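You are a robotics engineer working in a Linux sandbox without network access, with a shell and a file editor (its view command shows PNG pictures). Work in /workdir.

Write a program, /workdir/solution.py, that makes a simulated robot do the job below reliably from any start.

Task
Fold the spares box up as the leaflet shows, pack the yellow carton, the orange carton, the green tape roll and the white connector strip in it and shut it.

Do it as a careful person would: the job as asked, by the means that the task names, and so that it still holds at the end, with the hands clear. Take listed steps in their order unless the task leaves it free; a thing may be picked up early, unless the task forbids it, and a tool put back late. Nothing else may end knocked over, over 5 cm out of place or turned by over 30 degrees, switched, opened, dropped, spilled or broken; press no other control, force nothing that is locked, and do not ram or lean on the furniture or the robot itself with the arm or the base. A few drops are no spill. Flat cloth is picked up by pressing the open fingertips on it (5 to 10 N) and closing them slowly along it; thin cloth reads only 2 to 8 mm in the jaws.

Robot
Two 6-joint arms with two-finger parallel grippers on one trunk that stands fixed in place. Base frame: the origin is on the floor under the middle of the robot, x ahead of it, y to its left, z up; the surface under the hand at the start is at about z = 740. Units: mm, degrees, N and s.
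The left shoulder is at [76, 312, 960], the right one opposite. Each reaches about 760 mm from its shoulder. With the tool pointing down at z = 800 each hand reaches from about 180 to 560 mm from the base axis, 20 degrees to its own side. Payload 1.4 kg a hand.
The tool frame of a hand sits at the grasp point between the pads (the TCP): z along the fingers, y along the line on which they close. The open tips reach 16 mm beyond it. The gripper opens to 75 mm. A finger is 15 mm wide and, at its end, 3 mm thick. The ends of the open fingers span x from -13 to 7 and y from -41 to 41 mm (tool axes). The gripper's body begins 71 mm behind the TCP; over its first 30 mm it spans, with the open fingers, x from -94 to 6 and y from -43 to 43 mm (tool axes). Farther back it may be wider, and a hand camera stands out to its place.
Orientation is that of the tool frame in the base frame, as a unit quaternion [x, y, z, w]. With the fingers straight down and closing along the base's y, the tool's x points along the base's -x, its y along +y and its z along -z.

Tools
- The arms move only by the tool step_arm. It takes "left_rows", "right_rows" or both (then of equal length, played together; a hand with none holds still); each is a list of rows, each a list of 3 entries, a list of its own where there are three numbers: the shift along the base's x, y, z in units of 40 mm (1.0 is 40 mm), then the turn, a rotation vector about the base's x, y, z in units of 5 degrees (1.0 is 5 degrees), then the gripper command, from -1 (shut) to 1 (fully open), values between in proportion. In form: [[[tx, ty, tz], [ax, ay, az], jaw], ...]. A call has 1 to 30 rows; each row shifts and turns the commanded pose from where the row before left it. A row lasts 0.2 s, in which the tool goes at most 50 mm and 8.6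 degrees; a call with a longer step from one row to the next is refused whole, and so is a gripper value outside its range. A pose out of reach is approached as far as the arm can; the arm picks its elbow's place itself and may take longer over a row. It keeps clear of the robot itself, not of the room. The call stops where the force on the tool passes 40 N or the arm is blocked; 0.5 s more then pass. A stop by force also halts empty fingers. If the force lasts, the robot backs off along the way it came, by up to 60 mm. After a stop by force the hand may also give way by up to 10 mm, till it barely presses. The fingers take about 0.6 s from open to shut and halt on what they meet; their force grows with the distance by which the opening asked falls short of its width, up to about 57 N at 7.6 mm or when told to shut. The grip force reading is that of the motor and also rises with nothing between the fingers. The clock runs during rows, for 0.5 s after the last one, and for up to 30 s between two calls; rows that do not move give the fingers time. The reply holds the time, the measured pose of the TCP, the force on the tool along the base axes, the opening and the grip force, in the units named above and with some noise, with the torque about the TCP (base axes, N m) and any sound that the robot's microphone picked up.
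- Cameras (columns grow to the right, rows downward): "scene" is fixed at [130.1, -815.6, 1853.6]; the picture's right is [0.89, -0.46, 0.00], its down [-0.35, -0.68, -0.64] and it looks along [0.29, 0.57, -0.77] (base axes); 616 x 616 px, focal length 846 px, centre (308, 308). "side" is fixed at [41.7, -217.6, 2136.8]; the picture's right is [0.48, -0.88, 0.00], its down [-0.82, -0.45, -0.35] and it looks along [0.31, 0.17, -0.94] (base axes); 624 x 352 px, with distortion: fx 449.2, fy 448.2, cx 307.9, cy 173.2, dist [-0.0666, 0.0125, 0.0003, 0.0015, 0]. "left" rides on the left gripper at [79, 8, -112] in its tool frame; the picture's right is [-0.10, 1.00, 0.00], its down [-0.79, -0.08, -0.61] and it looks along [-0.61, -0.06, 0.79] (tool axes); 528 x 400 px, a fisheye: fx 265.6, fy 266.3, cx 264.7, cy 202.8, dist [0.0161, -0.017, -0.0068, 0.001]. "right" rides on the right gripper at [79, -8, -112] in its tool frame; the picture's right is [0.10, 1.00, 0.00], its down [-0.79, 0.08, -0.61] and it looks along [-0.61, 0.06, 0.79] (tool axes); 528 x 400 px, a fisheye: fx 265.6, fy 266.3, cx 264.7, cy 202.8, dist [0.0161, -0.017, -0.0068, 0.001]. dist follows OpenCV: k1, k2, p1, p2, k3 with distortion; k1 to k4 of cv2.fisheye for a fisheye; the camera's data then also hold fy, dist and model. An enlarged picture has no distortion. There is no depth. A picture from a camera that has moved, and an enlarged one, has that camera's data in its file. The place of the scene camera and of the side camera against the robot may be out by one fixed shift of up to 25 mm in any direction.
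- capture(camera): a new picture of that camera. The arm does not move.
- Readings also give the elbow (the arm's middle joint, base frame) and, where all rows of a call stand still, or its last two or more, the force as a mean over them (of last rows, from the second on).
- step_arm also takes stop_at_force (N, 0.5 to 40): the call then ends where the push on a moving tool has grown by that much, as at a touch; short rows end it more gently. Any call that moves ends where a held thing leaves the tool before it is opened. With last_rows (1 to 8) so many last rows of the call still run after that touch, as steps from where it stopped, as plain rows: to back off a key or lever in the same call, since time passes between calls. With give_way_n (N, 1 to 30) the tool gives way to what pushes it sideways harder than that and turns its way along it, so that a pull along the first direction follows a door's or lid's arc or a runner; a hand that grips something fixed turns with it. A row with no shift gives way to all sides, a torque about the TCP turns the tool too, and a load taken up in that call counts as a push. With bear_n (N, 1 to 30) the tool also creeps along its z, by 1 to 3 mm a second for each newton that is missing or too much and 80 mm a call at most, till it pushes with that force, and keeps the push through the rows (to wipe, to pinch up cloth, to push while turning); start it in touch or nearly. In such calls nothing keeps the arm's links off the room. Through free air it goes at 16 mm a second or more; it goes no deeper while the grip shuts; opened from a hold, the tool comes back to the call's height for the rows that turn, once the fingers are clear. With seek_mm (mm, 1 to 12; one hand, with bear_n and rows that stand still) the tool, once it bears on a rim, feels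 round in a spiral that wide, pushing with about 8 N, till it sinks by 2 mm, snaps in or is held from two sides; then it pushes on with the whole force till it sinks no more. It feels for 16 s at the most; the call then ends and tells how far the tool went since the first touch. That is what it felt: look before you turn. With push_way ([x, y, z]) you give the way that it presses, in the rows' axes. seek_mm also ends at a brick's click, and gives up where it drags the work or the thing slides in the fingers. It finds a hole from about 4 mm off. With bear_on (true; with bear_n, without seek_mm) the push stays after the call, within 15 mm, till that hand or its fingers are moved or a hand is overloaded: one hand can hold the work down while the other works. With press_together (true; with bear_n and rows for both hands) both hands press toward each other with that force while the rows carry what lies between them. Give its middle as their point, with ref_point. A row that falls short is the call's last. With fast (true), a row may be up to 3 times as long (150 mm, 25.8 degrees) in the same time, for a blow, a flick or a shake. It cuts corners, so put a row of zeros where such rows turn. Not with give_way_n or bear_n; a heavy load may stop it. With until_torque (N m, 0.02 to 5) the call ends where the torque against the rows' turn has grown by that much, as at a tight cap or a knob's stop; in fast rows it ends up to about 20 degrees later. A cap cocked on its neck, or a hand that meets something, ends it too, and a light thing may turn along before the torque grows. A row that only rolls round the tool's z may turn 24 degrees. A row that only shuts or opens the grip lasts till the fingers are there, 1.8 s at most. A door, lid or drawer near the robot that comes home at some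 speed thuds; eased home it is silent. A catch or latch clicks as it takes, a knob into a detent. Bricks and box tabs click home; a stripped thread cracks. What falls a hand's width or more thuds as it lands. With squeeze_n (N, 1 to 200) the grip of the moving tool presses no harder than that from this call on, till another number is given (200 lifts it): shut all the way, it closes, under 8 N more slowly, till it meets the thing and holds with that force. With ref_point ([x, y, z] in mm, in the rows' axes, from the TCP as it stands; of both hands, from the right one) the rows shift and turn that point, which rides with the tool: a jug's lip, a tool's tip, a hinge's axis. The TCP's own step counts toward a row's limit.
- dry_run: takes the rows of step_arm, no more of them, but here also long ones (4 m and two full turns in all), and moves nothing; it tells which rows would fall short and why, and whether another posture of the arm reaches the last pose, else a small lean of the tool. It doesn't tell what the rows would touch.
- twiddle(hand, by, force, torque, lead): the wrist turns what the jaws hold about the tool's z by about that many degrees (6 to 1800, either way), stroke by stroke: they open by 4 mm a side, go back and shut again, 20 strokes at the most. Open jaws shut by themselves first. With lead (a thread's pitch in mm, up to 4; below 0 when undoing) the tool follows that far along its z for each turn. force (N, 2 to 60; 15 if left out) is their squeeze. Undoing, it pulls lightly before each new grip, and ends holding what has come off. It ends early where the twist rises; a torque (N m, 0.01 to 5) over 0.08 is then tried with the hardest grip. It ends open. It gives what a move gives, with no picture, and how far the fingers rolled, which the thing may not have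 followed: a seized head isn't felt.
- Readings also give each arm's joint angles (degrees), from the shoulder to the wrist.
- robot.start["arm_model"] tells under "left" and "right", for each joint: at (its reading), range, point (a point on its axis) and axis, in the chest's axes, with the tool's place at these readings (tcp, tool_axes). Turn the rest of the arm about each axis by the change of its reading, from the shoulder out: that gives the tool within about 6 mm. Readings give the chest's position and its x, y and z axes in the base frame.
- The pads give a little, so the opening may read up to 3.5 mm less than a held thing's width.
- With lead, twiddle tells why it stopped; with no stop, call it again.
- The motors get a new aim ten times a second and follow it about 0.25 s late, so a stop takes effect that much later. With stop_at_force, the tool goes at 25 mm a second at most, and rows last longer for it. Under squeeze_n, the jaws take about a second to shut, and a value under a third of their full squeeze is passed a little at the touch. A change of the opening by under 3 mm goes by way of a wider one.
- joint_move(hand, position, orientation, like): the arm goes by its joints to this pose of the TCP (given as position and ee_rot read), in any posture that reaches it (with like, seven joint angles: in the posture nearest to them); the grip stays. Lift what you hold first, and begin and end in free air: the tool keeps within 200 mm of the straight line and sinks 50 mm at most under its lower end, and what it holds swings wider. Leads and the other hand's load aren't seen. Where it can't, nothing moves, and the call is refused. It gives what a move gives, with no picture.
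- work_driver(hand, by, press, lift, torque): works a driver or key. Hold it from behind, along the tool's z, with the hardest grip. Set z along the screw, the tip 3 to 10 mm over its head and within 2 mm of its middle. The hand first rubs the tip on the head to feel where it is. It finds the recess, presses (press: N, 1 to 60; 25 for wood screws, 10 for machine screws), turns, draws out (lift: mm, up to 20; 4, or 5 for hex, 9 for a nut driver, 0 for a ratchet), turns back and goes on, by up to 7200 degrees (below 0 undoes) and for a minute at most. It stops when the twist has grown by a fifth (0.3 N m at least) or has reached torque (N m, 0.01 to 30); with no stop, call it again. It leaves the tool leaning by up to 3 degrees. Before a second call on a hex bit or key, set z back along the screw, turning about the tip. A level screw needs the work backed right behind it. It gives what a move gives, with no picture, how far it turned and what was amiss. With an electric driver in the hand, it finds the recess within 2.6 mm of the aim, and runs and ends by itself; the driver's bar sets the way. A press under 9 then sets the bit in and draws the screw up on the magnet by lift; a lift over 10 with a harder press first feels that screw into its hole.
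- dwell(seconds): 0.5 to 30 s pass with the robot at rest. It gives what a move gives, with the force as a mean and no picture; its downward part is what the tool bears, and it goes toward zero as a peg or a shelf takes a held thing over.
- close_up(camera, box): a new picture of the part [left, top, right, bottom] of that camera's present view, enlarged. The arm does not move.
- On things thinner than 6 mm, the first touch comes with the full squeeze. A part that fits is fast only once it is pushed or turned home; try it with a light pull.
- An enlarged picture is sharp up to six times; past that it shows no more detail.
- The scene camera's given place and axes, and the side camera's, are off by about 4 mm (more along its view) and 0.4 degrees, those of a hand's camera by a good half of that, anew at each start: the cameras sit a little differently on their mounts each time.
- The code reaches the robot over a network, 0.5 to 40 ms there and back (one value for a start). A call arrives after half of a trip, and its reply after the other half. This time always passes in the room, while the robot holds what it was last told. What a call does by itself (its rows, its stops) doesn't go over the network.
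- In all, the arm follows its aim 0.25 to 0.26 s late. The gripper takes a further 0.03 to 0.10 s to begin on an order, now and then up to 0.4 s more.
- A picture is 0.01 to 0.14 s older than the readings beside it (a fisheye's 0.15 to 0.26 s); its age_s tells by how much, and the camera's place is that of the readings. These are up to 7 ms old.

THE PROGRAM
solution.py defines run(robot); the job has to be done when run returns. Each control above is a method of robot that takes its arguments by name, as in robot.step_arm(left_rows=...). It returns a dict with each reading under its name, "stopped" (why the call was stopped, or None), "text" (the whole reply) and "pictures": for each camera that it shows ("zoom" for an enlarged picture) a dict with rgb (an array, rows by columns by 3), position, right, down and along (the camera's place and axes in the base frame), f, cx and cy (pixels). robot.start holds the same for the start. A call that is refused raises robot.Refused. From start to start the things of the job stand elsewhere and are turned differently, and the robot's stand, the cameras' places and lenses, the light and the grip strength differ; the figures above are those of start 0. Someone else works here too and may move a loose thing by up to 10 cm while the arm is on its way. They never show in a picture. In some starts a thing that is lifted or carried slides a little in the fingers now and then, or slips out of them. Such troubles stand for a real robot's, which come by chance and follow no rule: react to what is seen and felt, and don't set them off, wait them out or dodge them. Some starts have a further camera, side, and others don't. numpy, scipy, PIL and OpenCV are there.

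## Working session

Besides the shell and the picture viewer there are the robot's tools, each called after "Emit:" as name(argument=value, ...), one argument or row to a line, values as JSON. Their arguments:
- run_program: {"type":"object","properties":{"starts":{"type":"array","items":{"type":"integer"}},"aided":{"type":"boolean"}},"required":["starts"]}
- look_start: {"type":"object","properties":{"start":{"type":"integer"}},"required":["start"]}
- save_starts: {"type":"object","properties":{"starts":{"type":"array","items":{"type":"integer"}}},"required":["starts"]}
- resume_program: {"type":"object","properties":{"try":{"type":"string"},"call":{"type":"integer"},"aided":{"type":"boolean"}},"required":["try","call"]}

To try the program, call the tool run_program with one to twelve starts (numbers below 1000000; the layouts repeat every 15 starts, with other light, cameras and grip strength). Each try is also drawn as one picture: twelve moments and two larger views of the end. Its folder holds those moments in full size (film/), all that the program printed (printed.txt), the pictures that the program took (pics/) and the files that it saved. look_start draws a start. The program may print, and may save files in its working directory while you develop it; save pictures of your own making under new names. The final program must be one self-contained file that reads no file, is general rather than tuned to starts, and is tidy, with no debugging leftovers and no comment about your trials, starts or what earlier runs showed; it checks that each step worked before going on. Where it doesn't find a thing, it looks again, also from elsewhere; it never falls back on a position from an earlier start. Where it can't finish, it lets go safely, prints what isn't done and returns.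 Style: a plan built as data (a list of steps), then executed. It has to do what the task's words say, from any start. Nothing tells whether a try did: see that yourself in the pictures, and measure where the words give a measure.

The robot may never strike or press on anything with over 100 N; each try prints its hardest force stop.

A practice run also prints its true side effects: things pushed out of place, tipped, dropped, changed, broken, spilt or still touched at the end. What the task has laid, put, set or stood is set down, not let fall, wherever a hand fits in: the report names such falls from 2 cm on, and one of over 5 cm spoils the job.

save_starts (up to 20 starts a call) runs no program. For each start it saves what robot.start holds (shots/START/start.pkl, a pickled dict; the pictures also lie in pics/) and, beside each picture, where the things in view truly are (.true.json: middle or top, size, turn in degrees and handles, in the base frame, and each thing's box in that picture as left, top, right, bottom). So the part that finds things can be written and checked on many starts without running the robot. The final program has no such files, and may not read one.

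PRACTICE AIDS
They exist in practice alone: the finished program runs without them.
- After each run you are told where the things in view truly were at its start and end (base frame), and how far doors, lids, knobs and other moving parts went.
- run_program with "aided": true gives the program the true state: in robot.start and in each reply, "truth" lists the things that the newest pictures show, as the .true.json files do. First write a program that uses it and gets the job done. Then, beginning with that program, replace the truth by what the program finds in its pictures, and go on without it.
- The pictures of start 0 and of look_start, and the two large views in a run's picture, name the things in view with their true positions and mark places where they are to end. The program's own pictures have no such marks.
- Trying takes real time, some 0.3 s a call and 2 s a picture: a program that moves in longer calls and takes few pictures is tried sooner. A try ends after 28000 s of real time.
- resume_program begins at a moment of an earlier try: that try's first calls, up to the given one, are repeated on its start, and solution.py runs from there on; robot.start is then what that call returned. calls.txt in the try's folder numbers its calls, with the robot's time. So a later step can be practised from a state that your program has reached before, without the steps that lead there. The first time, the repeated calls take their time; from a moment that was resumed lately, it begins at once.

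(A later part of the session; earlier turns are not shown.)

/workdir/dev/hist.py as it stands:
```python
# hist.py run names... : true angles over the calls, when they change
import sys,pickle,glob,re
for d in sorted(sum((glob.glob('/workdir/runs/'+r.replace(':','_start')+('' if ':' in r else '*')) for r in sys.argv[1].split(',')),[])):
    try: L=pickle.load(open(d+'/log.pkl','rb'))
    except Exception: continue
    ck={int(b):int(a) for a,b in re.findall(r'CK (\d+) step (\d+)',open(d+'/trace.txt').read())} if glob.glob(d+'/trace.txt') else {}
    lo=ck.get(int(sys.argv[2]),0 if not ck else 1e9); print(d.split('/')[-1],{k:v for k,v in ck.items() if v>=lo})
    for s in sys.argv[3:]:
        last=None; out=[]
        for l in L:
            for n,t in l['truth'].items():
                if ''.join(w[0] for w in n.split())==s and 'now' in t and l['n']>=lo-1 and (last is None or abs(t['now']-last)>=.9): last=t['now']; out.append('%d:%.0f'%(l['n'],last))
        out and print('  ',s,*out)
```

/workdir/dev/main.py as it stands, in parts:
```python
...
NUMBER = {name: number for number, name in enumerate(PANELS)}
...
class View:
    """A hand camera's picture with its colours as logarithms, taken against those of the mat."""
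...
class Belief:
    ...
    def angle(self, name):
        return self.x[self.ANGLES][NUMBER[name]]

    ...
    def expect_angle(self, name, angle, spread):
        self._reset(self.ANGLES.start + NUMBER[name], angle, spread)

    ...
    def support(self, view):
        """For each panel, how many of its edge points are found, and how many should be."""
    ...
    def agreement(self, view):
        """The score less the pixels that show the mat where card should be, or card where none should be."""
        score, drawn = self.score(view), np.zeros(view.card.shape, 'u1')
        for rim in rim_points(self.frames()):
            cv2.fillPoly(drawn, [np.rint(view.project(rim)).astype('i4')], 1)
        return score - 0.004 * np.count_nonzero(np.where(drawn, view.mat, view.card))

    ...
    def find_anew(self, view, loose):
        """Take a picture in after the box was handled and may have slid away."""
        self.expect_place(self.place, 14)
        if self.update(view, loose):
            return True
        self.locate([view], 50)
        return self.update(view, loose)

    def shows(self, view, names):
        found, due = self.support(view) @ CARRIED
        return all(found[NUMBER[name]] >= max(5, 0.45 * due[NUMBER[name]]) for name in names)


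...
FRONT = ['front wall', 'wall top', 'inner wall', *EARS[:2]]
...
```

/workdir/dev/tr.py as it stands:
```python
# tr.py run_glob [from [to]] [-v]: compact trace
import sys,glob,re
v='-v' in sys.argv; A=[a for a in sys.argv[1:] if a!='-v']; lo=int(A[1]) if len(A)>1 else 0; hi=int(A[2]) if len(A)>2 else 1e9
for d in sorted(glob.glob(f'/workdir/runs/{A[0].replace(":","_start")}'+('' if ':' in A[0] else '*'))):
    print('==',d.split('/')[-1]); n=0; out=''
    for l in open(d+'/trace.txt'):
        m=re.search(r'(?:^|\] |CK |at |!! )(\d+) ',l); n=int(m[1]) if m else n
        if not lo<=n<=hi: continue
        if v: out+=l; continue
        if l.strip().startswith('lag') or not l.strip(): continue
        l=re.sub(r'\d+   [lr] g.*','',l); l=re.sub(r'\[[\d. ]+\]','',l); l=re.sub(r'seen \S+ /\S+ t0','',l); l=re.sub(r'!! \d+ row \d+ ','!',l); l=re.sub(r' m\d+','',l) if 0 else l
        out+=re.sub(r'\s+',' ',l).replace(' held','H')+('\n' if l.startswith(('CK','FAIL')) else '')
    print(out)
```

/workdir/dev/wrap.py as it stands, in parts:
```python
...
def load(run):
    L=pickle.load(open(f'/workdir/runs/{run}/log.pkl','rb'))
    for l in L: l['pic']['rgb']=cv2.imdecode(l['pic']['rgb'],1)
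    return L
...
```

```bash
cd /workdir; cat src/40_vision.py
```

```text
# ---------------------------------------------------------------- pictures

# Kinds of edge: the end of a bright face, card against something else, card against card.
FACE_END, SILHOUETTE, SHADE = range(3)
Outline = namedtuple('Outline', 'panel kind worth points pixels normals')
MAT_TONES = (-0.18, -0.2, 4.7)
GRIPPER_IN_VIEW = np.array([(172, 140), (356, 140), (470, 285), (415, 400), (113, 400), (58, 285)])


class View:
    """A hand camera's picture with its colours as logarithms, taken against those of the mat."""

    def __init__(self, picture, hand, motors, way):
        self.hand, self.motors, self.way = hand, motors.copy(), way.copy()
        self.focal = np.array([picture['f'], picture['fy']])
        self.centre = np.array([picture['cx'], picture['cy']])
        self.lens = np.array([*picture['dist'][::-1], 1.0])
        chain = forward(hand, motors)
        axes = np.array([picture['right'], picture['down'], picture['along']], float).T
        self.mount = chain.rot.T @ axes, chain.rot.T @ (picture['position'] - chain.tip)
        self.rot, self.eye = axes, np.array(picture['position'], float)

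        red, green, blue = cv2.split(cv2.GaussianBlur(picture['rgb'].astype('f4'), (0, 0), 0.7) + 2)
        tones = np.log([red / green, blue / green, green + 8])
        greenish = tones[:, (abs(tones[0] + 0.2) < 0.13) & (green > 25)]
        self.warm, self.blue, self.light = tones - np.median(
            np.c_[greenish, np.transpose([MAT_TONES] * 300)], axis=1).astype('f4')[:, None, None]
        self.card = (abs(self.warm - 0.44) < 0.16) & (self.blue > -0.5) & (self.warm - self.blue > 0.39)
        self.mat = (abs(self.warm) < 0.12) & (abs(self.blue) < 0.12)
        self.brown = 2.5 * red - 1.5 * green
        grey = ((abs(self.warm - 0.21) < 0.09) & (self.blue > 0.04) | (green < 14)).astype('u1')
        self.grey = cv2.morphologyEx(grey, cv2.MORPH_OPEN, np.ones((5, 5), 'u1'))
        corners = cv2.circle((green < 8).astype('u1'), self.centre.astype(int), 230, 0, -1)
        gripper = self.grey * cv2.fillPoly(corners, [GRIPPER_IN_VIEW], 1)
        self.clear = (cv2.dilate(gripper, np.ones((9, 9), 'u1')) == 0).astype('f4')

    def project(self, points):
        x, y, z = np.moveaxis((points - self.eye) @ self.rot, -1, 0)
        across = np.hypot(x, y) + 1e-9
        angle = np.minimum(np.arctan2(across, z), 1.5)
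        scale = angle * np.polyval(self.lens, angle * angle) / across
        return np.stack([x * scale, y * scale], -1) * self.focal + self.centre

    @staticmethod
    def sample(image, pixels):
        return cv2.remap(image.astype('f4', copy=False), pixels.astype('f4'), None, cv2.INTER_LINEAR)

    def edge_strength(self, outline, reach):
        """How much each half-pixel step along each normal looks like that kind of edge."""
        steps = np.arange(-reach - 3, reach + 3.1, 0.5)
        line = outline.pixels[:, None] + outline.normals[:, None] * steps[:, None]
        brown, tan, light, card, clear = (self.sample(image, line) for image in (
            self.brown, self.warm - self.blue / 2, self.light, self.card, self.clear))
        strength = np.choose(outline.kind[:, None], [
            (brown[:, 4:-8] - brown[:, 8:-4]) / (abs(brown[:, 1:-11]) + 25),
            (tan[:, 3:-9] - tan[:, 9:-3]) * 0.7 * (1 - 0.6 * card[:, 12:]),
            abs(light[:, 4:-8] - light[:, 8:-4]) * card[:, 11:-1]])
        return np.maximum(strength, 0) * card[:, 1:-11] * (clear[:, 12:] > 0.99)


class Belief:
    """Kalman estimate of the blank's place and folds and of the errors of both arms."""

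    PLACE, LIFT, ANGLES = slice(0, 3), slice(3, 6), slice(6, 6 + len(PANELS))
    # Rows: joint zero, passing joint error, joint play, sag per N m, camera mount.
    ARM_MEAN = [[0] * 6, [0] * 6, [0.17, 0.12, 0.03, 0.5, 0.45, 0.95],
                [0, 0, 0, 0.9, 0.2, 0.1], [0, 0, 1, 0, 0, 0]]
    ARM_SPREAD = [[0.8, 1.5, 1.5, 2, 2, 2.5], [0.1, 0.15, 0.15, 0.35, 0.35, 0.4],
                  [0.06, 0.06, 0.04, 0.2, 0.15, 0.25], [0.01, 0.08, 0.12, 0.4, 0.3, 0.2],
                  [1.5, 1.5, 2.5, 0.3, 0.3, 0.3]]
    FIRST = {'left': ANGLES.stop, 'right': ANGLES.stop + 30}

    def __init__(self):
        mean, spread = np.ravel(self.ARM_MEAN), np.ravel(self.ARM_SPREAD)
        self.x = np.r_[np.zeros(self.ANGLES.stop), mean, mean]
        self.cov = np.diag(np.r_[15, 15, 4, 0.2, 0.1, 0.1, [0.3] * len(PANELS), spread, spread] ** 2)
        self.seen_at = {hand: np.zeros(6) for hand in SIDE}
        self.heeded = np.ones(len(PANELS), bool)

    @property
    def place(self):
        return self.x[self.PLACE].copy()

    @property
    def angles(self):
        return self.x[self.ANGLES].copy()

    def angle(self, name):
        return self.x[self.ANGLES][NUMBER[name]]

    def bend(self, name):
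        """A panel's angle together with that of the narrow panel that leads to it, if any."""
        return self.angle(name) + (name in ('inner wall', 'lid') and self.angle(PANELS[name].parent))

    def frames(self):
        return panel_frames(self.place, self.angles, self.x[self.LIFT])

    def _reset(self, index, value, spread):
        self.x[index] = value
        self.cov[index, :] = self.cov[:, index] = 0
        self.cov[index, index] = spread ** 2

    def expect_place(self, place, spread):
        for index, scale in enumerate((1, 1, 0.35)):
            self._reset(index, place[index], spread * scale)
        for index, small in zip(range(3, 6), (0.3, 0.2, 0.2)):
            self._reset(index, 0, small)

    def expect_angle(self, name, angle, spread):
        self._reset(self.ANGLES.start + NUMBER[name], angle, spread)

    def _arm(self, hand):
        return self.x[self.FIRST[hand]:][:30].reshape(5, 6)

    @staticmethod
    def _weight(chain):
        return joint_torques(chain, chain.tip + chain.rot @ (-35, 0, -146), -10 * UP)

    def joint_error(self, hand, chain, way):
        """True joint angles less the motors' readings."""
        zero, passing, play, sag, _ = self._arm(hand)
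        return zero + passing - play * way + sag * self._weight(chain)

    def aim(self, view):
        """Give the view its true camera pose."""
        error = self.joint_error(view.hand, forward(view.hand, view.motors), view.way)
        chain = forward(view.hand, view.motors + error)
        mount = self._arm(view.hand)[4]
        view.rot = chain.rot @ turn(mount[3:]) @ view.mount[0]
        view.eye = chain.tip + chain.rot @ (view.mount[1] + mount[:3])
        return chain

    def forget_posture(self, view):
        """The passing joint errors fade as the arm moves on."""
        keep = math.exp(-abs(view.motors - self.seen_at[view.hand]).max() / 25 - 0.05)
        self.seen_at[view.hand] = view.motors
        index = self.FIRST[view.hand] + np.arange(6, 12)
        self.x[index] *= keep
        self.cov[index, :] *= keep
        self.cov[:, index] *= keep
        self.cov[index, index] += (1 - keep ** 2) * np.square(self.ARM_SPREAD[1])

    def locate(self, views, spread):
        """Search far round the expected place for the one at which the blank covers most card."""
        points = np.vstack([0.85 * rim + 0.15 * rim.mean(0)
                            for rim in rim_points(panel_frames((0, 0, 0), self.angles))])[::3]
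        signs = [((view.card - 0.35) * view.clear).astype('f4') for view in views]
        random, best = np.random.default_rng(0), self.place[None]
        for view in views:
            self.aim(view)
        for scatter in (1, 0.5, 0.25, 0.12, 0.06, 0.03):
            guesses = best[random.integers(len(best), size=800)]
            guesses = np.vstack([best, guesses + scatter * spread * random.normal(0, (1, 1, 0.35), (800, 3))])
            moved = np.array([at_place(points, guess) for guess in guesses])
            score = sum(view.sample(sign, view.project(moved)).sum(1) for view, sign in zip(views, signs))
            score -= (((guesses - self.place) * (1, 1, 3) / spread) ** 2).sum(1)
            best = guesses[np.argsort(-score)[:20]]
        self.expect_place((*best[0, :2], wrap(best[0, 2])), 14)

    def outline(self, view):
        """The edge points that should show in the picture."""
        rots, shifts = frames = self.frames()
        rot, fold = rots[EDGE_PANEL], self.angles[EDGE_CREASE] * (EDGE_CREASE > 0)
        points = np.einsum('nij,nj->ni', rot[:, :, :2], EDGES[:, 1:3]) + shifts[EDGE_PANEL]
        along = np.einsum('nij,nj->ni', rot[:, :, :2], EDGES[:, 3:5])
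        outward = np.cross(along, rot[:, :, 2])
        inside = np.sign(((view.eye - points) * rot[:, :, 2]).sum(1))[:, None]
        face = rot[:, :, 2] * inside
        across = np.cross(along, view.eye - points) * inside
        across /= np.linalg.norm(across, axis=1)[:, None] + 1e-9
        breadth, cut = (across * outward).sum(1), -CARD * np.minimum((across * face).sum(1), 0)
        points += CARD / 2 * (face - outward * (np.minimum(fold, 90) / 90)[:, None] * (inside > 0))

        hidden = cast_rays(frames, view.eye, points - 2 * outward, EDGE_PANEL)[0]
        covered, backed = cast_rays(frames, view.eye, points + across * (cut + 2)[:, None], EDGE_PANEL)
        backed |= covered
        bright = (EDGE_CREASE == 0) & (face[:, 2] > 0.55) & (breadth > 0.15) & (~backed | (cut > 0.7))
        kind = np.where(bright, FACE_END, np.where(backed, SHADE, SILHOUETTE))
        points += across * (cut * (kind == SILHOUETTE) * np.where(EDGE_CREASE, 0.5, 1))[:, None]
        pixels, beyond = view.project(np.array([points, points + across]))
        normals = (view.project(points + along) - pixels)[:, ::-1] * (1, -1)
        normals *= (np.sign(((beyond - pixels) * normals).sum(1))
                    / (np.linalg.norm(normals, axis=1) + 1e-9))[:, None]
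        shown = (~hidden & self.heeded[EDGE_PANEL] & ((EDGE_CREASE == 0) | (fold > 40))
                 & ((kind != SHADE) | (breadth > 0.15)) & (view.sample(view.clear, pixels[None])[0] > 0.5))
        worth = np.where(kind == SHADE, 0.5, 1) * np.where(EDGE_CREASE, 1, np.interp(breadth, (0.08, 0.2), (0, 1)))
        return Outline(*(values[shown] for values in (EDGE_PANEL, kind, worth, points, pixels, normals)))

    def _slopes(self, view, chain, outline):
        """How far each outline point moves along its normal for a unit of each unknown."""
        moved = view.project(outline.points + 0.1 * np.eye(3)[:, None])
        pull = ((moved - outline.pixels) * outline.normals).sum(2).T / 0.1

        def about(axes, points):
            axes = np.asarray(axes) * RAD
            return np.cross(outline.points, pull) @ axes.T + pull @ np.cross(points, axes).T

        rots, shifts = self.frames()
        slopes = np.zeros((len(pull), len(self.x)))
        slopes[:, [0, 1, 3]] = pull
        slopes[:, [4, 5, 2]] = about(np.eye(3), shifts[0])
        axes = [rot @ crease_axis(panel) for rot, panel in zip(rots, PANELS.values())]
        creases = shifts + [rot[:, :2] @ panel.crease for rot, panel in zip(rots, PANELS.values())]
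        slopes[:, self.ANGLES] = about(axes, creases) * CARRIED[outline.panel]
        slopes[:, self.ANGLES.start] = 0
        joints = about(chain.axes, chain.points)
        first = self.FIRST[view.hand]
        slopes[:, first:first + 30] = -np.hstack(
            [joints, joints, -joints * view.way, joints * self._weight(chain),
             pull @ chain.rot, about(chain.rot.T, view.eye)])
        return slopes

    def _search(self, view, prior, reach=45):
        """Move to the best of many random guesses, so that the fit starts near the truth."""
        chain, outline = self.aim(view), self.outline(view)
        if len(outline.panel) < 20:
            return
        root = np.linalg.cholesky(self.cov)
        left, size, right = np.linalg.svd(self._slopes(view, chain, outline) @ root, False)
        modes = max(1, int((size > 0.8 * math.sqrt(len(left))).sum()))
        shapes, right = (left * size)[:, :modes], right[:modes]
        start = right @ np.linalg.solve(root, self.x - prior)
        strength = np.minimum(view.edge_strength(outline, reach) / 0.2, 1)
        strength[outline.kind == SHADE] *= 0.7
        random, rows = np.random.default_rng(0), np.arange(len(left))
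        best = np.zeros((1, modes))
        for scatter, blur in ((1.3, 13), (0.6, 9), (0.3, 7), (0.15, 5), (0.07, 3)):
            near = ndimage.uniform_filter1d(ndimage.maximum_filter1d(strength ** 2, blur), blur)
            guesses = best[random.integers(len(best), size=1200)]
            guesses = np.vstack([best, guesses + scatter * random.normal(size=guesses.shape)])
            columns = np.clip(np.rint(2 * (guesses @ shapes.T + reach)), 0, 4 * reach).astype(int)
            score = near[rows, columns].sum(1) - 0.7 * ((guesses + start) ** 2).sum(1)
            best = guesses[np.argsort(-score)[:25]]
        self.x = self.x + root @ right.T @ best[0]

    def _refine(self, view, prior):
        """Fit to the nearest edges; gives the information matrix after the picture."""
        known = total = np.linalg.inv(self.cov)
        for reach in (8, 5, 3, 2):
            chain, outline = self.aim(view), self.outline(view)
            if len(outline.panel) < 20:
                break
            strength = view.edge_strength(outline, reach)
            steps, rows = np.arange(-reach, reach + 0.1, 0.5), np.arange(len(strength))
            peak = (strength * np.exp(-0.5 * (steps / reach) ** 2))[:, 1:-1].argmax(1) + 1
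            before, top, after = (strength[rows, peak + k] for k in (-1, 0, 1))
            offset = steps[peak] + np.clip((after - before) / (2 * top - before - after + 1e-6), -1, 1) / 4
            slopes, offset = self._slopes(view, chain, outline)[top > 0.08], offset[top > 0.08]
            change, trust = np.zeros(len(self.x)), np.array([1, 0.6, 0.2])[outline.kind[top > 0.08]]
            for scale in np.geomspace(reach, max(0.8, reach / 4), 5):
                weight = trust * (1 + ((offset - slopes @ change) / scale) ** 2) ** -2 / (2 * max(scale, 1)) ** 2
                total = known + slopes.T * weight @ slopes
                change = np.linalg.solve(total, slopes.T * weight @ offset - known @ (self.x - prior))
            self.x = self.x + change
        return total

    def support(self, view):
        """For each panel, how many of its edge points are found, and how many should be."""
        self.aim(view)
        outline = self.outline(view)
        if not len(outline.panel):
            return np.zeros((2, len(PANELS)))
        found = view.edge_strength(outline, 1).max(1) > 0.09
        due = view.sample(view.grey, (outline.pixels - 3 * outline.normals)[None])[0] < 0.5
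        due = np.maximum(found, due * np.where(outline.kind == SHADE, 0.4, 1))
        return np.array([np.bincount(outline.panel, outline.worth * counted, len(PANELS))
                         for counted in (found, due)])

    def agreement(self, view):
        """The score less the pixels that show the mat where card should be, or card where none should be."""
        score, drawn = self.score(view), np.zeros(view.card.shape, 'u1')
        for rim in rim_points(self.frames()):
            cv2.fillPoly(drawn, [np.rint(view.project(rim)).astype('i4')], 1)
        return score - 0.004 * np.count_nonzero(np.where(drawn, view.mat, view.card))

    def score(self, view):
        found, due = self.support(view).sum(1)
        return found - 0.35 * due

    def _fit(self, view, prior):
        """The better of two searches, each refined."""
        fits = []
        for _ in range(2):
            self._search(view, prior)
            information = self._refine(view, prior)
            fits.append((self.score(view), self.x.copy(), information))
            _, best, information = max(fits, key=lambda fit: fit[0])
            self.x = best.copy()
        return information

    def _scan(self, view, expected, step):
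        """Try the folds at all the angles that they can have."""
        def merit(angles):
            for name, angle in zip(expected, angles):
                self.expect_angle(name, angle, 4)
            return self.agreement(view) - sum((abs(self.angle(name) - expected[name]) / 8) ** 1.5
                                              for name in expected)

        merit(max([expected.values(), *itertools.product(range(-6, 136, step), repeat=len(expected))], key=merit))

    def update(self, view, loose=(), share=0.5):
        """Take a picture in, with the loose folds at any angle. False if it doesn't match."""
        self.forget_posture(view)
        before, cov = self.x.copy(), self.cov.copy()
        prior = before.copy()
        if loose:
            expected = {name: self.angle(name) for name in loose}
            self.heeded = ~CARRIED[:, [NUMBER[name] for name in loose]].any(1)
            self._fit(view, prior)
            self.heeded[:] = True
            if len(loose) > 1:
                self._scan(view, expected, 10)
            for name in loose:
                self._scan(view, {name: expected[name]}, 2)
                prior[self.ANGLES][NUMBER[name]] = self.angle(name)
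        information = self._fit(view, prior)
        found, due = self.support(view).sum(1)
        matched = found >= 30 and found >= share * due
        if matched:
            cov = np.linalg.inv(information)
            self.cov = (cov + cov.T) / 2
        else:
            self.x, self.cov = before, cov
        self.aim(view)
        return matched

    def find_anew(self, view, loose):
        """Take a picture in after the box was handled and may have slid away."""
        self.expect_place(self.place, 14)
        if self.update(view, loose):
            return True
        self.locate([view], 50)
        return self.update(view, loose)

    def shows(self, view, names):
        found, due = self.support(view) @ CARRIED
        return all(found[NUMBER[name]] >= max(5, 0.45 * due[NUMBER[name]]) for name in names)


def find_blank(views):
    """The belief that fits the pictures best, with the flat blank lying either way round."""
    rough, fits = Belief(), []
    rough.expect_place((*np.mean([view.eye[:2] for view in views], 0), 0), 1)
    rough.locate(views, 200)
    for place in (rough.place, (*at_place(np.array([0, 137, 0]), rough.place)[:2], rough.place[2] + 180)):
        belief = Belief()
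        belief.expect_place(place, 1)
        belief.locate(views, 20)
        scores = [belief.score(view) for view in sorted(views, key=lambda view: length(view.eye[:2] - place[:2]))
                  if belief.update(view)]
        fits.append((sum(scores), len(scores), belief))
    _, count, belief = max(fits, key=lambda fit: fit[0])
    if count < 3:
        raise Failed('the blank is not to be seen')
    for view in views:
        belief.aim(view)
    return belief
```

```bash
cd /workdir/dev; export OMP_NUM_THREADS=1 OPENBLAS_NUM_THREADS=1; python3 tr.py 125:214 290 392 | cut -c1-220
```

```text
== 125_start214
[r slide 440,-27,218 m20]  NOFIT 296  NOFIT 296 296 l=0/? [l fw m45H] 322 fw=54/? wt=0/1 iw=24/28 CK 322 step 4 
[r slide 419,53,177 m16]  NOFIT 333  NOFIT 333 333 l=0/? [l iw m40H] 356 fw=51/? wt=2/23 iw=46/28 CK 356 step 5 
[l fw m0H] 389 fw=86/52 wt=96/40 iw=137/68 lfe=89/84 rfe=89/83 ls=87/? rs=87/? CK 389 step 6 
```

```bash
cd /workdir/dev; cat tr.py; cat pics.py; cat wrap.py | head -150; cat sol.sh all.sh
```

```text
# tr.py run_glob [from [to]] [-v]: compact trace
import sys,glob,re
v='-v' in sys.argv; A=[a for a in sys.argv[1:] if a!='-v']; lo=int(A[1]) if len(A)>1 else 0; hi=int(A[2]) if len(A)>2 else 1e9
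for d in sorted(glob.glob(f'/workdir/runs/{A[0].replace(":","_start")}'+('' if ':' in A[0] else '*'))):
    print('==',d.split('/')[-1]); n=0; out=''
    for l in open(d+'/trace.txt'):
        m=re.search(r'(?:^|\] |CK |at |!! )(\d+) ',l); n=int(m[1]) if m else n
        if not lo<=n<=hi: continue
        if v: out+=l; continue
        if l.strip().startswith('lag') or not l.strip(): continue
        l=re.sub(r'\d+   [lr] g.*','',l); l=re.sub(r'\[[\d. ]+\]','',l); l=re.sub(r'seen \S+ /\S+ t0','',l); l=re.sub(r'!! \d+ row \d+ ','!',l); l=re.sub(r' m\d+','',l) if 0 else l
        out+=re.sub(r'\s+',' ',l).replace(' held','H')+('\n' if l.startswith(('CK','FAIL')) else '')
    print(out)
# pics.py cols size run:start:n,n ...
import sys,glob,cv2,numpy as np
cols,S=int(sys.argv[1]),int(sys.argv[2]); ims=[]
for a in sys.argv[3:]:
    r,s,ns=a.split(':')
    for n in ns.split(','):
        for f in glob.glob(f'/workdir/runs/{r}_start{s}/v{int(n):04d}_*.jpg'):
            i=cv2.resize(cv2.imread(f),(S,S*400//528),interpolation=cv2.INTER_AREA); i=(255*(i/255.)**.75).astype('u1'); cv2.putText(i,f'{s}:{n}',(3,14),0,.5,(0,255,255),1); ims.append(i)
ims+=[ims[0]*0]*(-len(ims)%cols); cv2.imwrite('/workdir/dev/a.png',np.vstack([np.hstack(ims[i:i+cols]) for i in range(0,len(ims),cols)]))
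import sys,pickle,os,time,zlib
sys.path.insert(0,'/workdir/dev')
import main
from main import *
np.set_printoptions(precision=1,suppress=True,linewidth=200)
LASTV=[0]; LOG=[]; CK={}; TR={}; FRESH={}
short=lambda n:''.join(w[0] for w in n.split())
def note(r):
    if 'truth' in r:
        FRESH.clear(); FRESH.update({t['name'].replace('spares box ',''):t for t in r['truth']}); TR.update(FRESH)
_call=Cell.call
def call(s,name,**k):
    F0=getattr(s,'F',None); r=_call(s,name,**k); s.n=getattr(s,'n',0)+1; note(r); s.last=r if name!='capture' and name!='close_up' else None; s.last and s.last.pop('pictures',0); s.F={h:np.array(r[h+'_force']) for h in SIDE} if 'left_force' in r else F0
    if name in('capture','close_up'): s.lastpic=r['pictures'].get(k['camera'])
    else:
        x=[l for l in r['text'].split('\n') if not l.startswith(('left_','right_','chest','time')) and 'joints allow' not in l and 'stops so far' not in l and 'stopped in' not in l]
        if x or r['stopped']: print('   !!',s.n,(r['stopped'] or '').replace('stopped in ','').replace(' hand)',')').split(';')[0].split('(the read')[0].replace('the force on the tool passed its limit at','force')[:70],x or '',*((F0[s.holder],s.F[s.holder]) if s.holder and r['stopped'] else ()))
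    return r
Cell.call=call
def draw(rgb,B,v,S=1):
    im=cv2.resize(rgb[...,::-1],None,fx=S,fy=S,interpolation=cv2.INTER_CUBIC); B.aim(v); o=B.outline(v)
    if len(o.panel):
        f=v.edge_strength(o,1).max(1)>.09
        for p,k in zip(o.pixels,f): cv2.circle(im,tuple(int(x) for x in ((p+.5)*S-.5)*16),20,(255,255,0) if k else (0,0,255),-1,cv2.LINE_AA,4)
    return im
_pic=Cell.picture
def picture(s,h):
    v=LASTV[0]=_pic(s,h); v.n=s.n; v.pic=s.lastpic; del s.lastpic
    if not MOCK: LOG.append(dict(n=s.n,pic=dict(v.pic,rgb=cv2.imencode('.png',v.pic['rgb'])[1]),hand=h,motors=v.motors,way=v.way,belief=pickle.dumps(s.belief),truth=dict(FRESH)))
    return v
Cell.picture=picture
_upd=Belief.update; MOCK=[]
def update(s,v,loose=(),share=.5):
    if MOCK: return True
    ok=_upd(s,v,loose,share); LOG and LOG[-1].update(loose=loose)
    if hasattr(v,'n'):
        cv2.imwrite(f'v{v.n:04d}_{v.hand[0]}.jpg',draw(v.pic['rgb'],s,v)); s.sup=s.support(v).sum(1)
        if not ok: print('   NOFIT',v.n,s.sup)
    return ok
Belief.update=update
_shows=Belief.shows; _agr=Belief.agreement
Belief.shows=lambda s,*a:bool(MOCK) or _shows(s,*a)
Belief.agreement=lambda s,v:0 if MOCK else _agr(s,v)
def ckpt(c,tag=''):
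    r=c.robot; c.robot=None; CK[c.n]=zlib.compress(pickle.dumps((c,TR)),1); c.robot=r; tag is None or (print('CK',c.n,tag) if not MOCK else print('|'+tag[5:]+'|',end=' '))
def unck(b): return pickle.loads(b if b[0]==128 else zlib.decompress(b))
def begin(robot,run=None,n=None):
    if run:
        import glob; old=pickle.load(open((glob.glob(f'/workdir/runs/{run}/ck.pkl')+glob.glob(f'/workdir/runs/{run}*/ck.pkl'))[0],'rb')); CK.update({k:v for k,v in old.items() if k<=n}); c,t=unck(old[n]); TR.update(t); c.robot=robot; c.belief.heeded=np.ones(15,bool); c.earlier=getattr(c,'earlier',None); c.letdowns=getattr(c,'letdowns',Counter()); c.overviews=getattr(c,'overviews',Counter()); c.handled=getattr(c,'handled',set(c.packed)); [setattr(a,'goal',a.goal._replace(lever=np.zeros(3))) for a in c.arms.values()]
    else: c=Cell(robot); c.n=0
    robot.cell=c; note(robot.start); return c
def end(): pickle.dump(CK,open('ck.pkl','wb')); pickle.dump(LOG,open('log.pkl','wb'))
def state(c,t='',names=None):
    B=c.belief; b=FRESH.get('spares box')
    print(c.n,t,'%d,%d,%d'%tuple(B.place.round()),'/%d,%d,%d t%d'%(*b['centre'][:2],b['yaw'],b['tilt']) if b else '',' '.join('%s=%d/%s'%(short(n),round(B.angle(n)),'%d'%round(FRESH[n]['now']) if n in FRESH else '?') for n in (names or PANELS) if names or abs(B.angle(n))>3 or abs(FRESH.get(n,{}).get('now',0))>3),getattr(B,'sup',''))
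def shot(c,tag,P=None,rad=170,cam='scene'):
    if MOCK: return
    import mot
    if cam in SIDE:
        v=_pic(c,cam); del c.lastpic; c.belief.aim(v); q=v.project(P); k=rad*266/length(P-v.eye)
        try: r=c.call('close_up',camera=cam,box=[int(x) for x in np.clip([q[0]-k,q[1]-k,q[0]+k,q[1]+k],0,[528,400]*2)]); cv2.imwrite(f'v{c.n:04d}_s{tag}.jpg',r['pictures']['zoom']['rgb'][...,::-1])
        except c.robot.Refused: print('no view',q)
        return
    p=c.fixed[cam]; P=np.r_[c.belief.place[:2],770] if P is None else P
    r=c.call('close_up',camera=cam,box=[int(x) for x in mot.zbox(p,P,rad)]); cv2.imwrite(f'v{c.n:04d}_s{tag}.jpg',r['pictures']['zoom']['rgb'][...,::-1])
def load(run):
    L=pickle.load(open(f'/workdir/runs/{run}/log.pkl','rb'))
    for l in L: l['pic']['rgb']=cv2.imdecode(l['pic']['rgb'],1)
    return L
VERB=[0]
_follow=Cell.follow
def follow(s,h,legs,place):
    out=[]
    def spy():
      for leg in legs:
        yield leg
        a=s.arms[OTHER[h] if leg.helping else h]; d=(a.pose().tip-a.goal.tip)@rz(place[2]); gf=s.last[a.hand+'_gripper_force'] if s.last else 0
        if VERB[0]>1 and not MOCK:
            seen={}
            for cam in VERB[1:] or ['scene']: shot(s,cam[:2],np.r_[place[:2],790]+rz(place[2])[:,1]*AT[0],VERB[0],cam); seen.update(FRESH)
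            FRESH.update(seen)
        if leg.pause!=SETTLE and (VERB[0] or leg.pause): out.append('g%.0f%s%s'%(a.gap,'/%.0fN'%gf if VERB[0] else '','(%d,%d,%d)'%tuple(d.round())+('F%d,%d,%d'%tuple((a.goal.force@rz(place[2])).round()) if 'most' in leg.options else '') if VERB[0] else '')+''.join(' %s%.0f'%(short(n),FRESH[n]['now']) for n in getattr(s,'watch',[]) if n in FRESH)+(' T%d'%FRESH['spares box']['tilt'] if FRESH.get('spares box',{}).get('tilt',0)>2 else ''))
    try: _follow(s,h,spy(),place)
    finally: MOCK or print(s.n,' ',h[0],' | '.join(out),end='\n' if VERB[0] else ' ')
Cell.follow=follow; AT=[0]
_co=Cell._carry_out
NCO=[99999]
def co(s,ch,goal=None):
    NCO[0]-=1
    if NCO[0]<0: raise StopIteration
    s.watch=list(ch.way.folds); s.watch=LID[:3] if 'lid' in s.watch else FRONT+SIDES if len(s.watch)==2 and 'wall top' in ch.way.moves else FRONT[:3] if set(FRONT[:3])&set(s.watch) else s.watch
    print('[%s %s m%.0f%s]'%(ch.hand[0],short(next(iter(ch.way.folds))) if goal is None else 'slide %d,%d,%d'%tuple(goal),ch.way.merit,' held' if ch.hold else ''),end=' '); r=_co(s,ch,goal); MOCK or ckpt(s,None); return r
Cell._carry_out=co
_insp=Cell.inspect
def inspect(s,h):
    _insp(s,h)
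    if not MOCK: state(s,'seen',getattr(s,'watch',0) or ['lid']); v=LASTV[0]; cv2.imwrite(f'v{v.n:04d}_{h[0]}.jpg',draw(v.pic['rgb'],s.belief,v))
Cell.inspect=inspect
_look=Cell.look
Cell.look=lambda s,*a,**k:bool(MOCK) or _look(s,*a,**k)
def fmt(p): return ','.join('%d'%x for x in np.round(p))
def tp(n): return fmt([*TR[n]['centre'][:2],TR[n]['yaw']])+' z%d t%d'%(TR[n]['centre'][2],TR[n].get('tilt',0)) if n in FRESH else '?'
_pu=main.pick_up
def pu(c,g):
    print('[%s pick %s t%d l%d s%d]'%(g.hand[0],g.name[:5],*g[2:]),end=' '); r=_pu(c,g); MOCK or print(c.n,r,'gap',c.arms[g.hand].gap,fmt(c.loose.get(g.name,[0]*3)),'/',tp(g.name),end=' '); return r
main.pick_up=pu
_sd=main.set_down
def sd(c,g,goal,box):
    print('->','box' if box else 'table',fmt(goal),end=' '); r=_sd(c,g,goal,box)
    if MOCK: SIM[g.name]=(np.array(goal,float),box)
    else: print(c.n,fmt(c.belief.place*box+rz(c.belief.place[2]*box)@goal),'/',tp(g.name),'' if r else 'LOST')
    return r
main.set_down=sd; SIM={}
_rec=main.recover
def rec(c):
    print('\nFAILED at',c.n,sys.exc_info()[1])
    if STOP or MOCK: raise StopIteration
    _rec(c)
main.recover=rec; STOP=[]
def quiet(robot,*a,**k):
    import contextlib,traceback
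    with open('trace.txt','w') as f, contextlib.redirect_stdout(f):
        try: go(robot,*a,**{'verb':{i:[1] for i in range(20)},**k})
        except Exception: print('UNDONE crash',traceback.format_exc()[-600:].replace('\n','|'))
    T=open('trace.txt').read(); print(re.findall(r'CK \d+ step \d+',T)[-1:],*re.findall(r'(?:FAILED|UNDONE).*',T),sep='\n')
def go(robot,run=None,n=None,last=99,verb={},first=None):
    c=begin(robot,run,n); t=time.time()
    if not run: c.fixed={k:{a:b for a,b in v.items()} for k,v in robot.start['pictures'].items() if k in('scene','side')}; c.step=0
    if first is not None: c.step=first
    try:
        for k in range(c.step,min(last+1,len(PLAN))):
            VERB[:]=verb.get(k,[0]); r=attempt(c,PLAN[k]); c.step=k+1
            if r: print('UNDONE',k,r); break
            if k==0 and not MOCK: state(c,'survey',['lid']); print({n[0]:fmt(p) for n,p in c.loose.items()})
            ckpt(c,'step %d'%k+(' %.0fs'%(time.time()-t) if MOCK else '')); t=time.time()
    except StopIteration: pass
    finally: end()
    return c
def sync(c,sp=1.5):
    if MOCK: return
    for n in list(PANELS)[1:]:
        if n in FRESH: c.belief._reset(6+NUMBER[n],FRESH[n]['now'],sp)
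def cheat():
    def look(s,h,loose=(),astray=0):
        v=s.picture(h); sync(s); LOG and LOG[-1].update(all=dict(TR)); s.belief.update(v); LOG and LOG[-1].update(loose=loose); return True
    Cell.look=look
def why(c,hand,way,place):
    fr=panel_frames(place,c.belief.angles); out=[]; now={}
    for leg in way.legs:
        h=OTHER[hand] if leg.helping else hand
#!/bin/bash
# sol.sh "go-args" ["extra line"]
cat > /workdir/solution.py <<E2
import sys
sys.path.insert(0,'/workdir/dev')
from wrap import *
def run(robot):
  ${2:-STOP.append(1)}
  go(robot$1)
E2
python3 /workdir/dev/build.py
#!/bin/bash
# all.sh ["go-args"] ["extra line"]: quiet run with real recovery
cat > /workdir/solution.py <<E2
import sys
sys.path.insert(0,'/workdir/dev')
from wrap import *
def run(robot):
  ${2:-pass}
  quiet(robot$1)
E2
python3 /workdir/dev/build.py
```

```bash
cd /workdir/dev; export OMP_NUM_THREADS=1 OPENBLAS_NUM_THREADS=1; python3 tr.py 125:214 322 392 -v | cut -c1-420; ls ../runs/125_start214 | grep '^v03[2-9]' | tr '\n' ' '; python3 hist.py 125:214 5 fw wt iw | tail -20
```

```text
== 125_start214
322 seen 439,-36,217 /446,-39,-142 t0 fw=54/? wt=0/1 iw=24/28 [273.3 312.9]
CK 322 step 4
[r slide 419,53,177 m16] 331   r g44/0N(5,5,-3) | g2/51N(0,9,1) | g44/0N(2,7,-5)
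   NOFIT 333 [  8.  153.8]
   NOFIT 333 [ 16.5 157.3]
333 seen 420,53,176 /431,47,176 t0 l=0/? [226.5 251.7]
[l iw m40 held] 352   l g2/51N(2,-10,1) fw63 wt-2 iw19 | g2/51N(2,5,2)F-1,1,-2 fw69 wt6 iw26 | g3/51N(2,1,-2)F-2,-2,-4 fw46 wt44 iw42 | g40/0N(2,0,-4) fw47 wt23 iw28
356 seen 421,53,177 /432,48,176 t0 fw=51/? wt=2/23 iw=46/28 [319.5 333.5]
CK 356 step 5
[l fw m0 held] 385   l g34/1N(-1,4,-1)F-1,-1,-3 fw86 wt49 iw88 rfe89 rs87 | g34/1N(-2,8,-2) fw89 wt48 iw105 rfe90 rs87 | g14/32N(-2,2,1) fw91 wt58 iw122 rfe90 rs88 | g10/5N(-1,5,1) fw90 wt58 iw120 rfe90 rs88 | g9/7N(-9,4,-5) fw90 wt61 iw118 lfe90 rfe90 rs88 | g13/0N(-8,5,-6) fw90 wt70 iw107 lfe90 rfe90 rs88 | g40/0N(0,1,-2) fw52 wt40 iw68 rfe83 rs85
389 seen 426,57,175 /439,48,175 t0 fw=86/52 wt=96/40 iw=137/68 lfe=89/84 rfe=89/83 ls=87/? rs=87/? [162.6 202.4]
CK 389 step 6

v0322_l.jpg v0328_r.jpg v0333_r.jpg v0337_l.jpg v0354_l.jpg v0356_l.jpg v0358_l.jpg v0387_l.jpg v0389_l.jpg v0394_r.jpg 125_start214 {5: 356, 6: 389, 7: 536, 8: 569, 9: 663, 10: 692}
   fw 358:47 387:52 457:51 572:50 588:44 694:12 745:15 793:19 845:23 897:20
   wt 356:23 387:40 694:31 743:32 845:34 897:37
   iw 356:28 387:68 694:65 939:67
```

```bash
cd /workdir/dev; export OMP_NUM_THREADS=1 OPENBLAS_NUM_THREADS=1; python3 pics.py 3 528 125:214:354,356,358,387,389,394; for s in 211 212 213 216 217 218 219 221 222 223 224; do python3 tr.py 125:$s -v | grep -A1 -E '^\[. (iw m(40|48|55)|fw m-?[0-9]{1,2} )' | grep -E 'iw m(40|48|55)|rs[0-9]|ls[0-9]' | sed -E 's/ (lfe|rfe|ls|rs)[0-9]+//g; s/\/[0-9]+N//g; s/F-?[0-9]+,-?[0-9]+,-?[0-9]+//g' | cut -c1-330; done
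```

```text
[r iw m55 held] 291   r g2(-3,-1,-1) fw76 wt0 iw4 | g3(-4,13,1) fw91 wt13 iw4 | g3(-2,-1,1) fw59 wt81 iw6 | g40(-2,1,-1) fw52 wt47 iw15
[r iw m55 held] 277   r g2(-6,-2,-1) fw74 wt1 iw4 | g2(-1,13,0) fw91 wt13 iw3 | g2(1,-1,1) fw62 wt83 iw0 | g40(-2,1,-4) fw52 wt48 iw15
[l iw m40 held] 314   l g3(1,-3,1) fw73 wt3 iw6 | g3(1,11,4) fw83 wt13 iw5 | g2(2,-1,1) fw51 wt77 iw3 | g40(2,0,-3) fw45 wt45 iw16
347   l g34(-2,2,2) fw88 wt96 iw37 | g34(-3,2,1) fw89 wt97 iw56 | g14(-4,-3,6) fw90 wt69 iw111 | g9(1,0,-2) fw90 wt83 iw97 | g10(-14,1,-2) fw90 wt90 iw91 | g13(-11,2,-4) fw90 wt95 iw84 | g40(-1,-2,-2) fw89 wt95 iw84
[r iw m55 held] 291   r g3(0,-13,1) fw64 wt-3 iw20 | g3(4,0,3) fw70 wt3 iw35 | g3(2,-1,1) fw58 wt12 iw76 | g40(-1,-3,-1) fw50 wt2 iw44
[r iw m55 held] 313   r g3(-2,-12,-1) fw66 wt-2 iw18 | g4(2,2,2) fw75 wt6 iw30 | g4(1,0,1) fw58 wt41 iw50 | g40(-2,-3,-1) fw50 wt22 iw40
[r iw m55 held] 337   r g3(-2,-15,0) fw60 wt11 iw10 | g3(2,0,2) fw67 wt20 iw21 | g3(0,1,1) fw56 wt39 iw51 | g41(-1,-3,0) fw50 wt22 iw32
[r iw m55 held] 362   r g3(-3,-12,-2) fw61 wt14 iw6 | g3(1,3,1) fw71 wt25 iw12 | g3(0,1,-1) fw56 wt66 iw26 | g40(-2,-3,0) fw50 wt37 iw24
[r iw m48 held] 281   r g2(-4,-2,0) fw76 wt0 iw3 | g2(-2,11,2) fw87 wt13 iw3 | g2(0,-1,1) fw59 wt81 iw-1 | g40(1,1,0) fw52 wt47 iw11
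[r iw m55 held] 325   r g2(-1,-6,-1) fw72 wt1 iw7 | g2(-2,7,2) fw83 wt18 iw6 | g2(0,2,1) fw66 wt71 iw9 | g40(-3,0,-3) fw52 wt40 iw22
[r iw m55 held] 347   r g0(-2,-2,4) fw46 wt65 iw46 | g0(1,-5,-1) fw40 wt66 iw46 | g0(2,4,2) fw41 wt68 iw48 | g40(-2,-1,-3) fw52 wt40 iw26
[r iw m48 held] 283   r g2(-2,-5,0) fw73 wt0 iw7 | g2(-1,3,1) fw73 wt24 iw8 | g2(-1,0,1) fw60 wt71 iw10 | g39(-1,-1,-1) fw52 wt40 iw20
[r iw m55 held] 302   r g3(-4,-4,-1) fw74 wt-1 iw8 | g4(-3,5,1) fw81 wt12 iw18 | g2(-1,1,0) fw65 wt74 iw6 | g40(0,1,-1) fw52 wt43 iw20
331   r g34(-1,1,-1) fw87 wt82 iw55 | g34(-2,3,-3) fw91 wt93 iw60 | g14(-3,-5,3) fw90 wt72 iw108 | g9(-3,0,-2) fw90 wt78 iw102 | g10(6,-3,-1) fw90 wt84 iw96 | g13(5,-2,-2) fw89 wt92 iw88 | g40(0,0,0) fw89 wt92 iw88
[r iw m40 held] 265   r g2(0,-6,1) fw70 wt2 iw9 | g2(0,6,3) fw74 wt18 iw9 | g2(0,0,-1) fw47 wt76 iw10 | g40(1,1,-1) fw46 wt44 iw23
[l iw m40 held] 311   l g2(1,-8,1) fw68 wt2 iw12 | g2(1,8,3) fw76 wt14 iw12 | g3(2,0,-2) fw49 wt68 iw15 | g40(-2,1,-2) fw44 wt39 iw26
344   l g34(-2,4,1) fw87 wt86 iw48 | g34(-2,4,-1) fw88 wt89 iw65 | g14(-2,-1,4) fw90 wt68 iw112 | g9(-1,2,2) fw90 wt77 iw103 | g10(-8,1,-2) fw90 wt82 iw99 | g14(-7,2,-5) fw90 wt90 iw90 | g39(-3,-2,3) fw89 wt90 iw90
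[r iw m48 held] 270   r g2(-1,-4,0) fw75 wt-1 iw6 | g2(0,7,1) fw83 wt15 iw6 | g2(0,1,1) fw65 wt67 iw8 | g40(1,1,-2) fw52 wt38 iw20
301   r g34(0,1,0) fw87 wt81 iw55 | g34(1,3,-1) fw91 wt92 iw58 | g14(-1,-5,5) fw90 wt69 iw111 | g9(-3,0,0) fw90 wt78 iw103 | g9(8,-3,-1) fw90 wt81 iw99 | g13(7,-1,-1) fw90 wt91 iw88 | g40(2,0,0) fw89 wt91 iw88
```

View /workdir/dev/a.png

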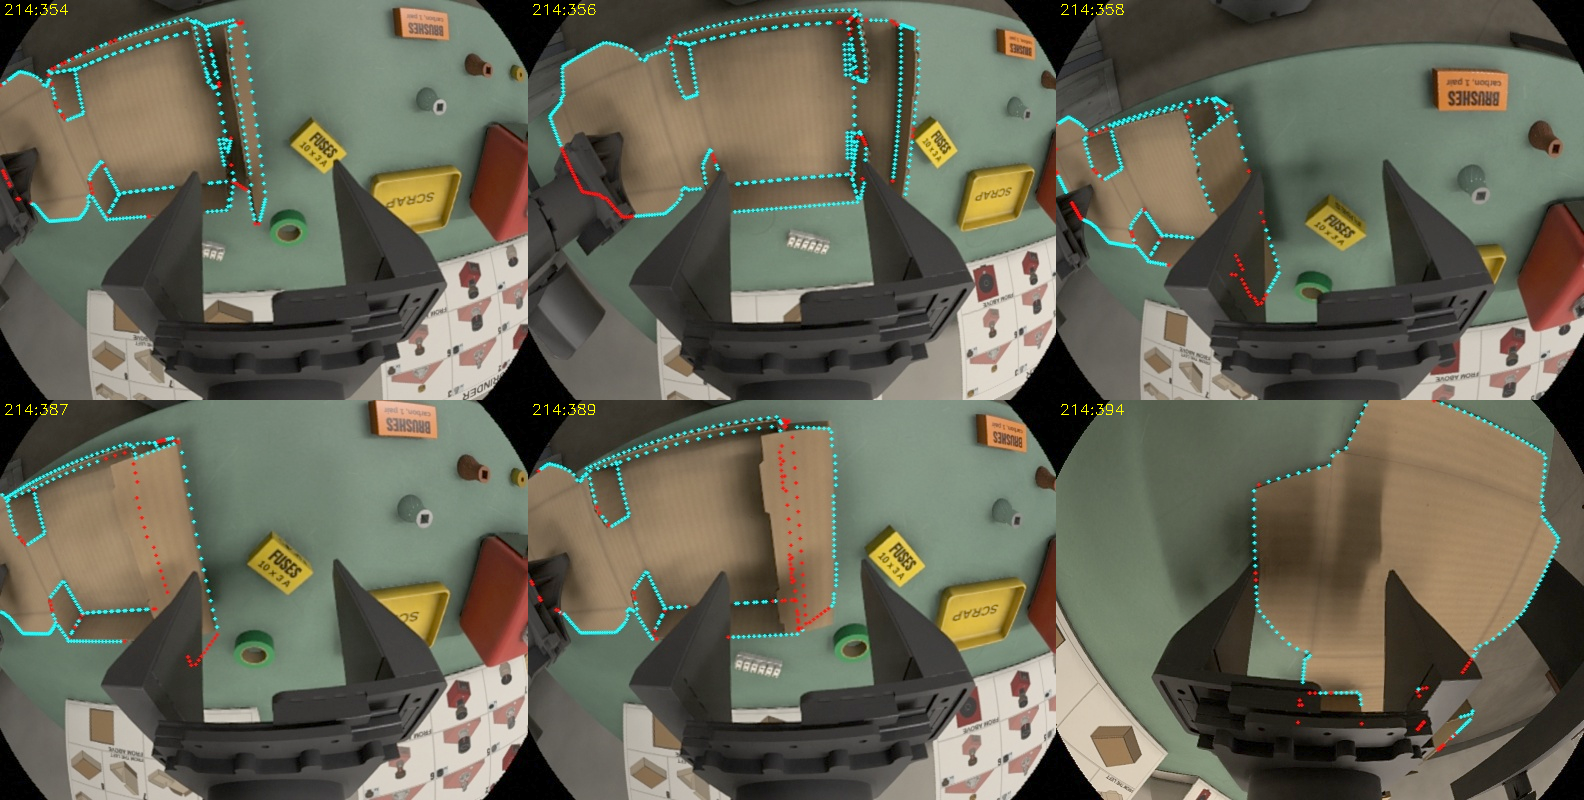

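```bash
cd /workdir/runs; grep -h -o "\['[^]]*\]" 125_start*/trace.txt 118_start*/trace.txt | sort | uniq -c | sort -rn | head -20; grep -i -l click */trace.txt | wc -l; grep -i -h -m2 -o '.\{60\}click.\{60\}' */calls.txt */printed.txt 2>/dev/null | head
```

```text
     23 ['heard: click, click']
      3 ['left hand out of reach, approached as far as the arm can: row 1 (row 1: the arm would meet the other arm; short by 31.0 mm and 0.0 degrees)']
      1 ['right hand out of reach, approached as far as the arm can: row 7 (row 7: the arm would meet the other arm; short by 12.0 mm and 0.0 degrees)']
      1 ['right hand out of reach, approached as far as the arm can: row 2 (row 2: the arm would meet the other arm; short by 6.0 mm and 1.0 degrees)']
      1 ['right hand out of reach, approached as far as the arm can: row 17 (row 17: the arm would meet the other arm; short by 21.0 mm and 2.0 degrees)']
      1 ['right hand out of reach, approached as far as the arm can: row 1 (row 1: the arm would meet the other arm; short by 9.0 mm and 1.0 degrees)']
      1 ['right hand out of reach, approached as far as the arm can: row 1 (row 1: the arm would meet the other arm; short by 14.0 mm and 0.0 degrees)']
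      1 ['right hand out of reach, approached as far as the arm can: row 1 (row 1: the arm would meet the other arm; short by 13.0 mm and 2.0 degrees)']
      1 ['right hand out of reach, approached as far as the arm can: row 1 (row 1: the arm would meet the other arm; short by 12.0 mm and 0.0 degrees)']
      1 ['right hand out of reach, approached as far as the arm can: row 1 (row 1: the arm would meet the other arm; short by 11.0 mm and 0.0 degrees)']
      1 ['left hand out of reach, approached as far as the arm can: row 3 (row 3: the arm would meet the other arm; short by 11.0 mm and 1.0 degrees)']
      1 ['left hand out of reach, approached as far as the arm can: row 1 (row 1: the arm would meet the other arm; short by 6.0 mm and 0.0 degrees)']
      1 ['left hand out of reach, approached as far as the arm can: row 1 (row 1: the arm would meet the other arm; short by 5.0 mm and 0.0 degrees)']
      1 ['left hand out of reach, approached as far as the arm can: row 1 (row 1: the arm would meet the other arm; short by 24.0 mm and 1.0 degrees)']
      1 ['left hand out of reach, approached as far as the arm can: row 1 (row 1: the arm would meet the other arm; short by 23.0 mm and 1.0 degrees)']
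56
```

```bash
cd /workdir/dev; export OMP_NUM_THREADS=1 OPENBLAS_NUM_THREADS=1; cat > t.py <<'EOF'
from wrap import *
import os; os.chdir('/tmp')
run='125_start214'
L={l['n']:l for l in load(run)}
for n in (387,389):
    l=L[n]; v=View(l['pic'],l['hand'],l['motors'],l['way'])
    for ang in ((89.5,87,92),(51,2,46),(52,48,62),(52,40,68)):
        B=pickle.loads(L[387]['belief'])
        for k,a in zip(FRONT,ang): B.expect_angle(k,a,10)
        ok=B.find_anew(v,('front wall','inner wall'))
        f,d=B.support(v)
        print(n,ang,ok,[round(B.angle(k)) for k in FRONT[:3]],round(B.agreement(v),1),B.shows(v,('front wall','inner wall')),[(round(f[NUMBER[k]]),round(d[NUMBER[k]])) for k in FRONT[:3]])
EOF
python3 t.py
```

```text
387 (89.5, 87, 92) True [94, 92, 125] 59.9 True [(8, 11), (0, 5), (26, 34)]
387 (51, 2, 46) True [57, 2, 42] 62.8 True [(10, 10), (0, 0), (19, 36)]
387 (52, 48, 62) True [53, 47, 58] 76.5 True [(5, 9), (24, 24), (16, 21)]
387 (52, 40, 68) True [54, 39, 72] 67.2 True [(4, 9), (7, 8), (17, 21)]
389 (89.5, 87, 92) True [53, 85, 64] 81.0 True [(0, 9), (18, 21), (16, 25)]
389 (51, 2, 46) True [60, 9, 86] 93.0 True [(9, 9), (0, 0), (44, 57)]
389 (52, 48, 62) True [52, 50, 59] 104.2 True [(1, 10), (16, 17), (44, 44)]
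389 (52, 40, 68) True [53, 42, 68] 92.2 True [(1, 10), (0, 0), (44, 44)]
```

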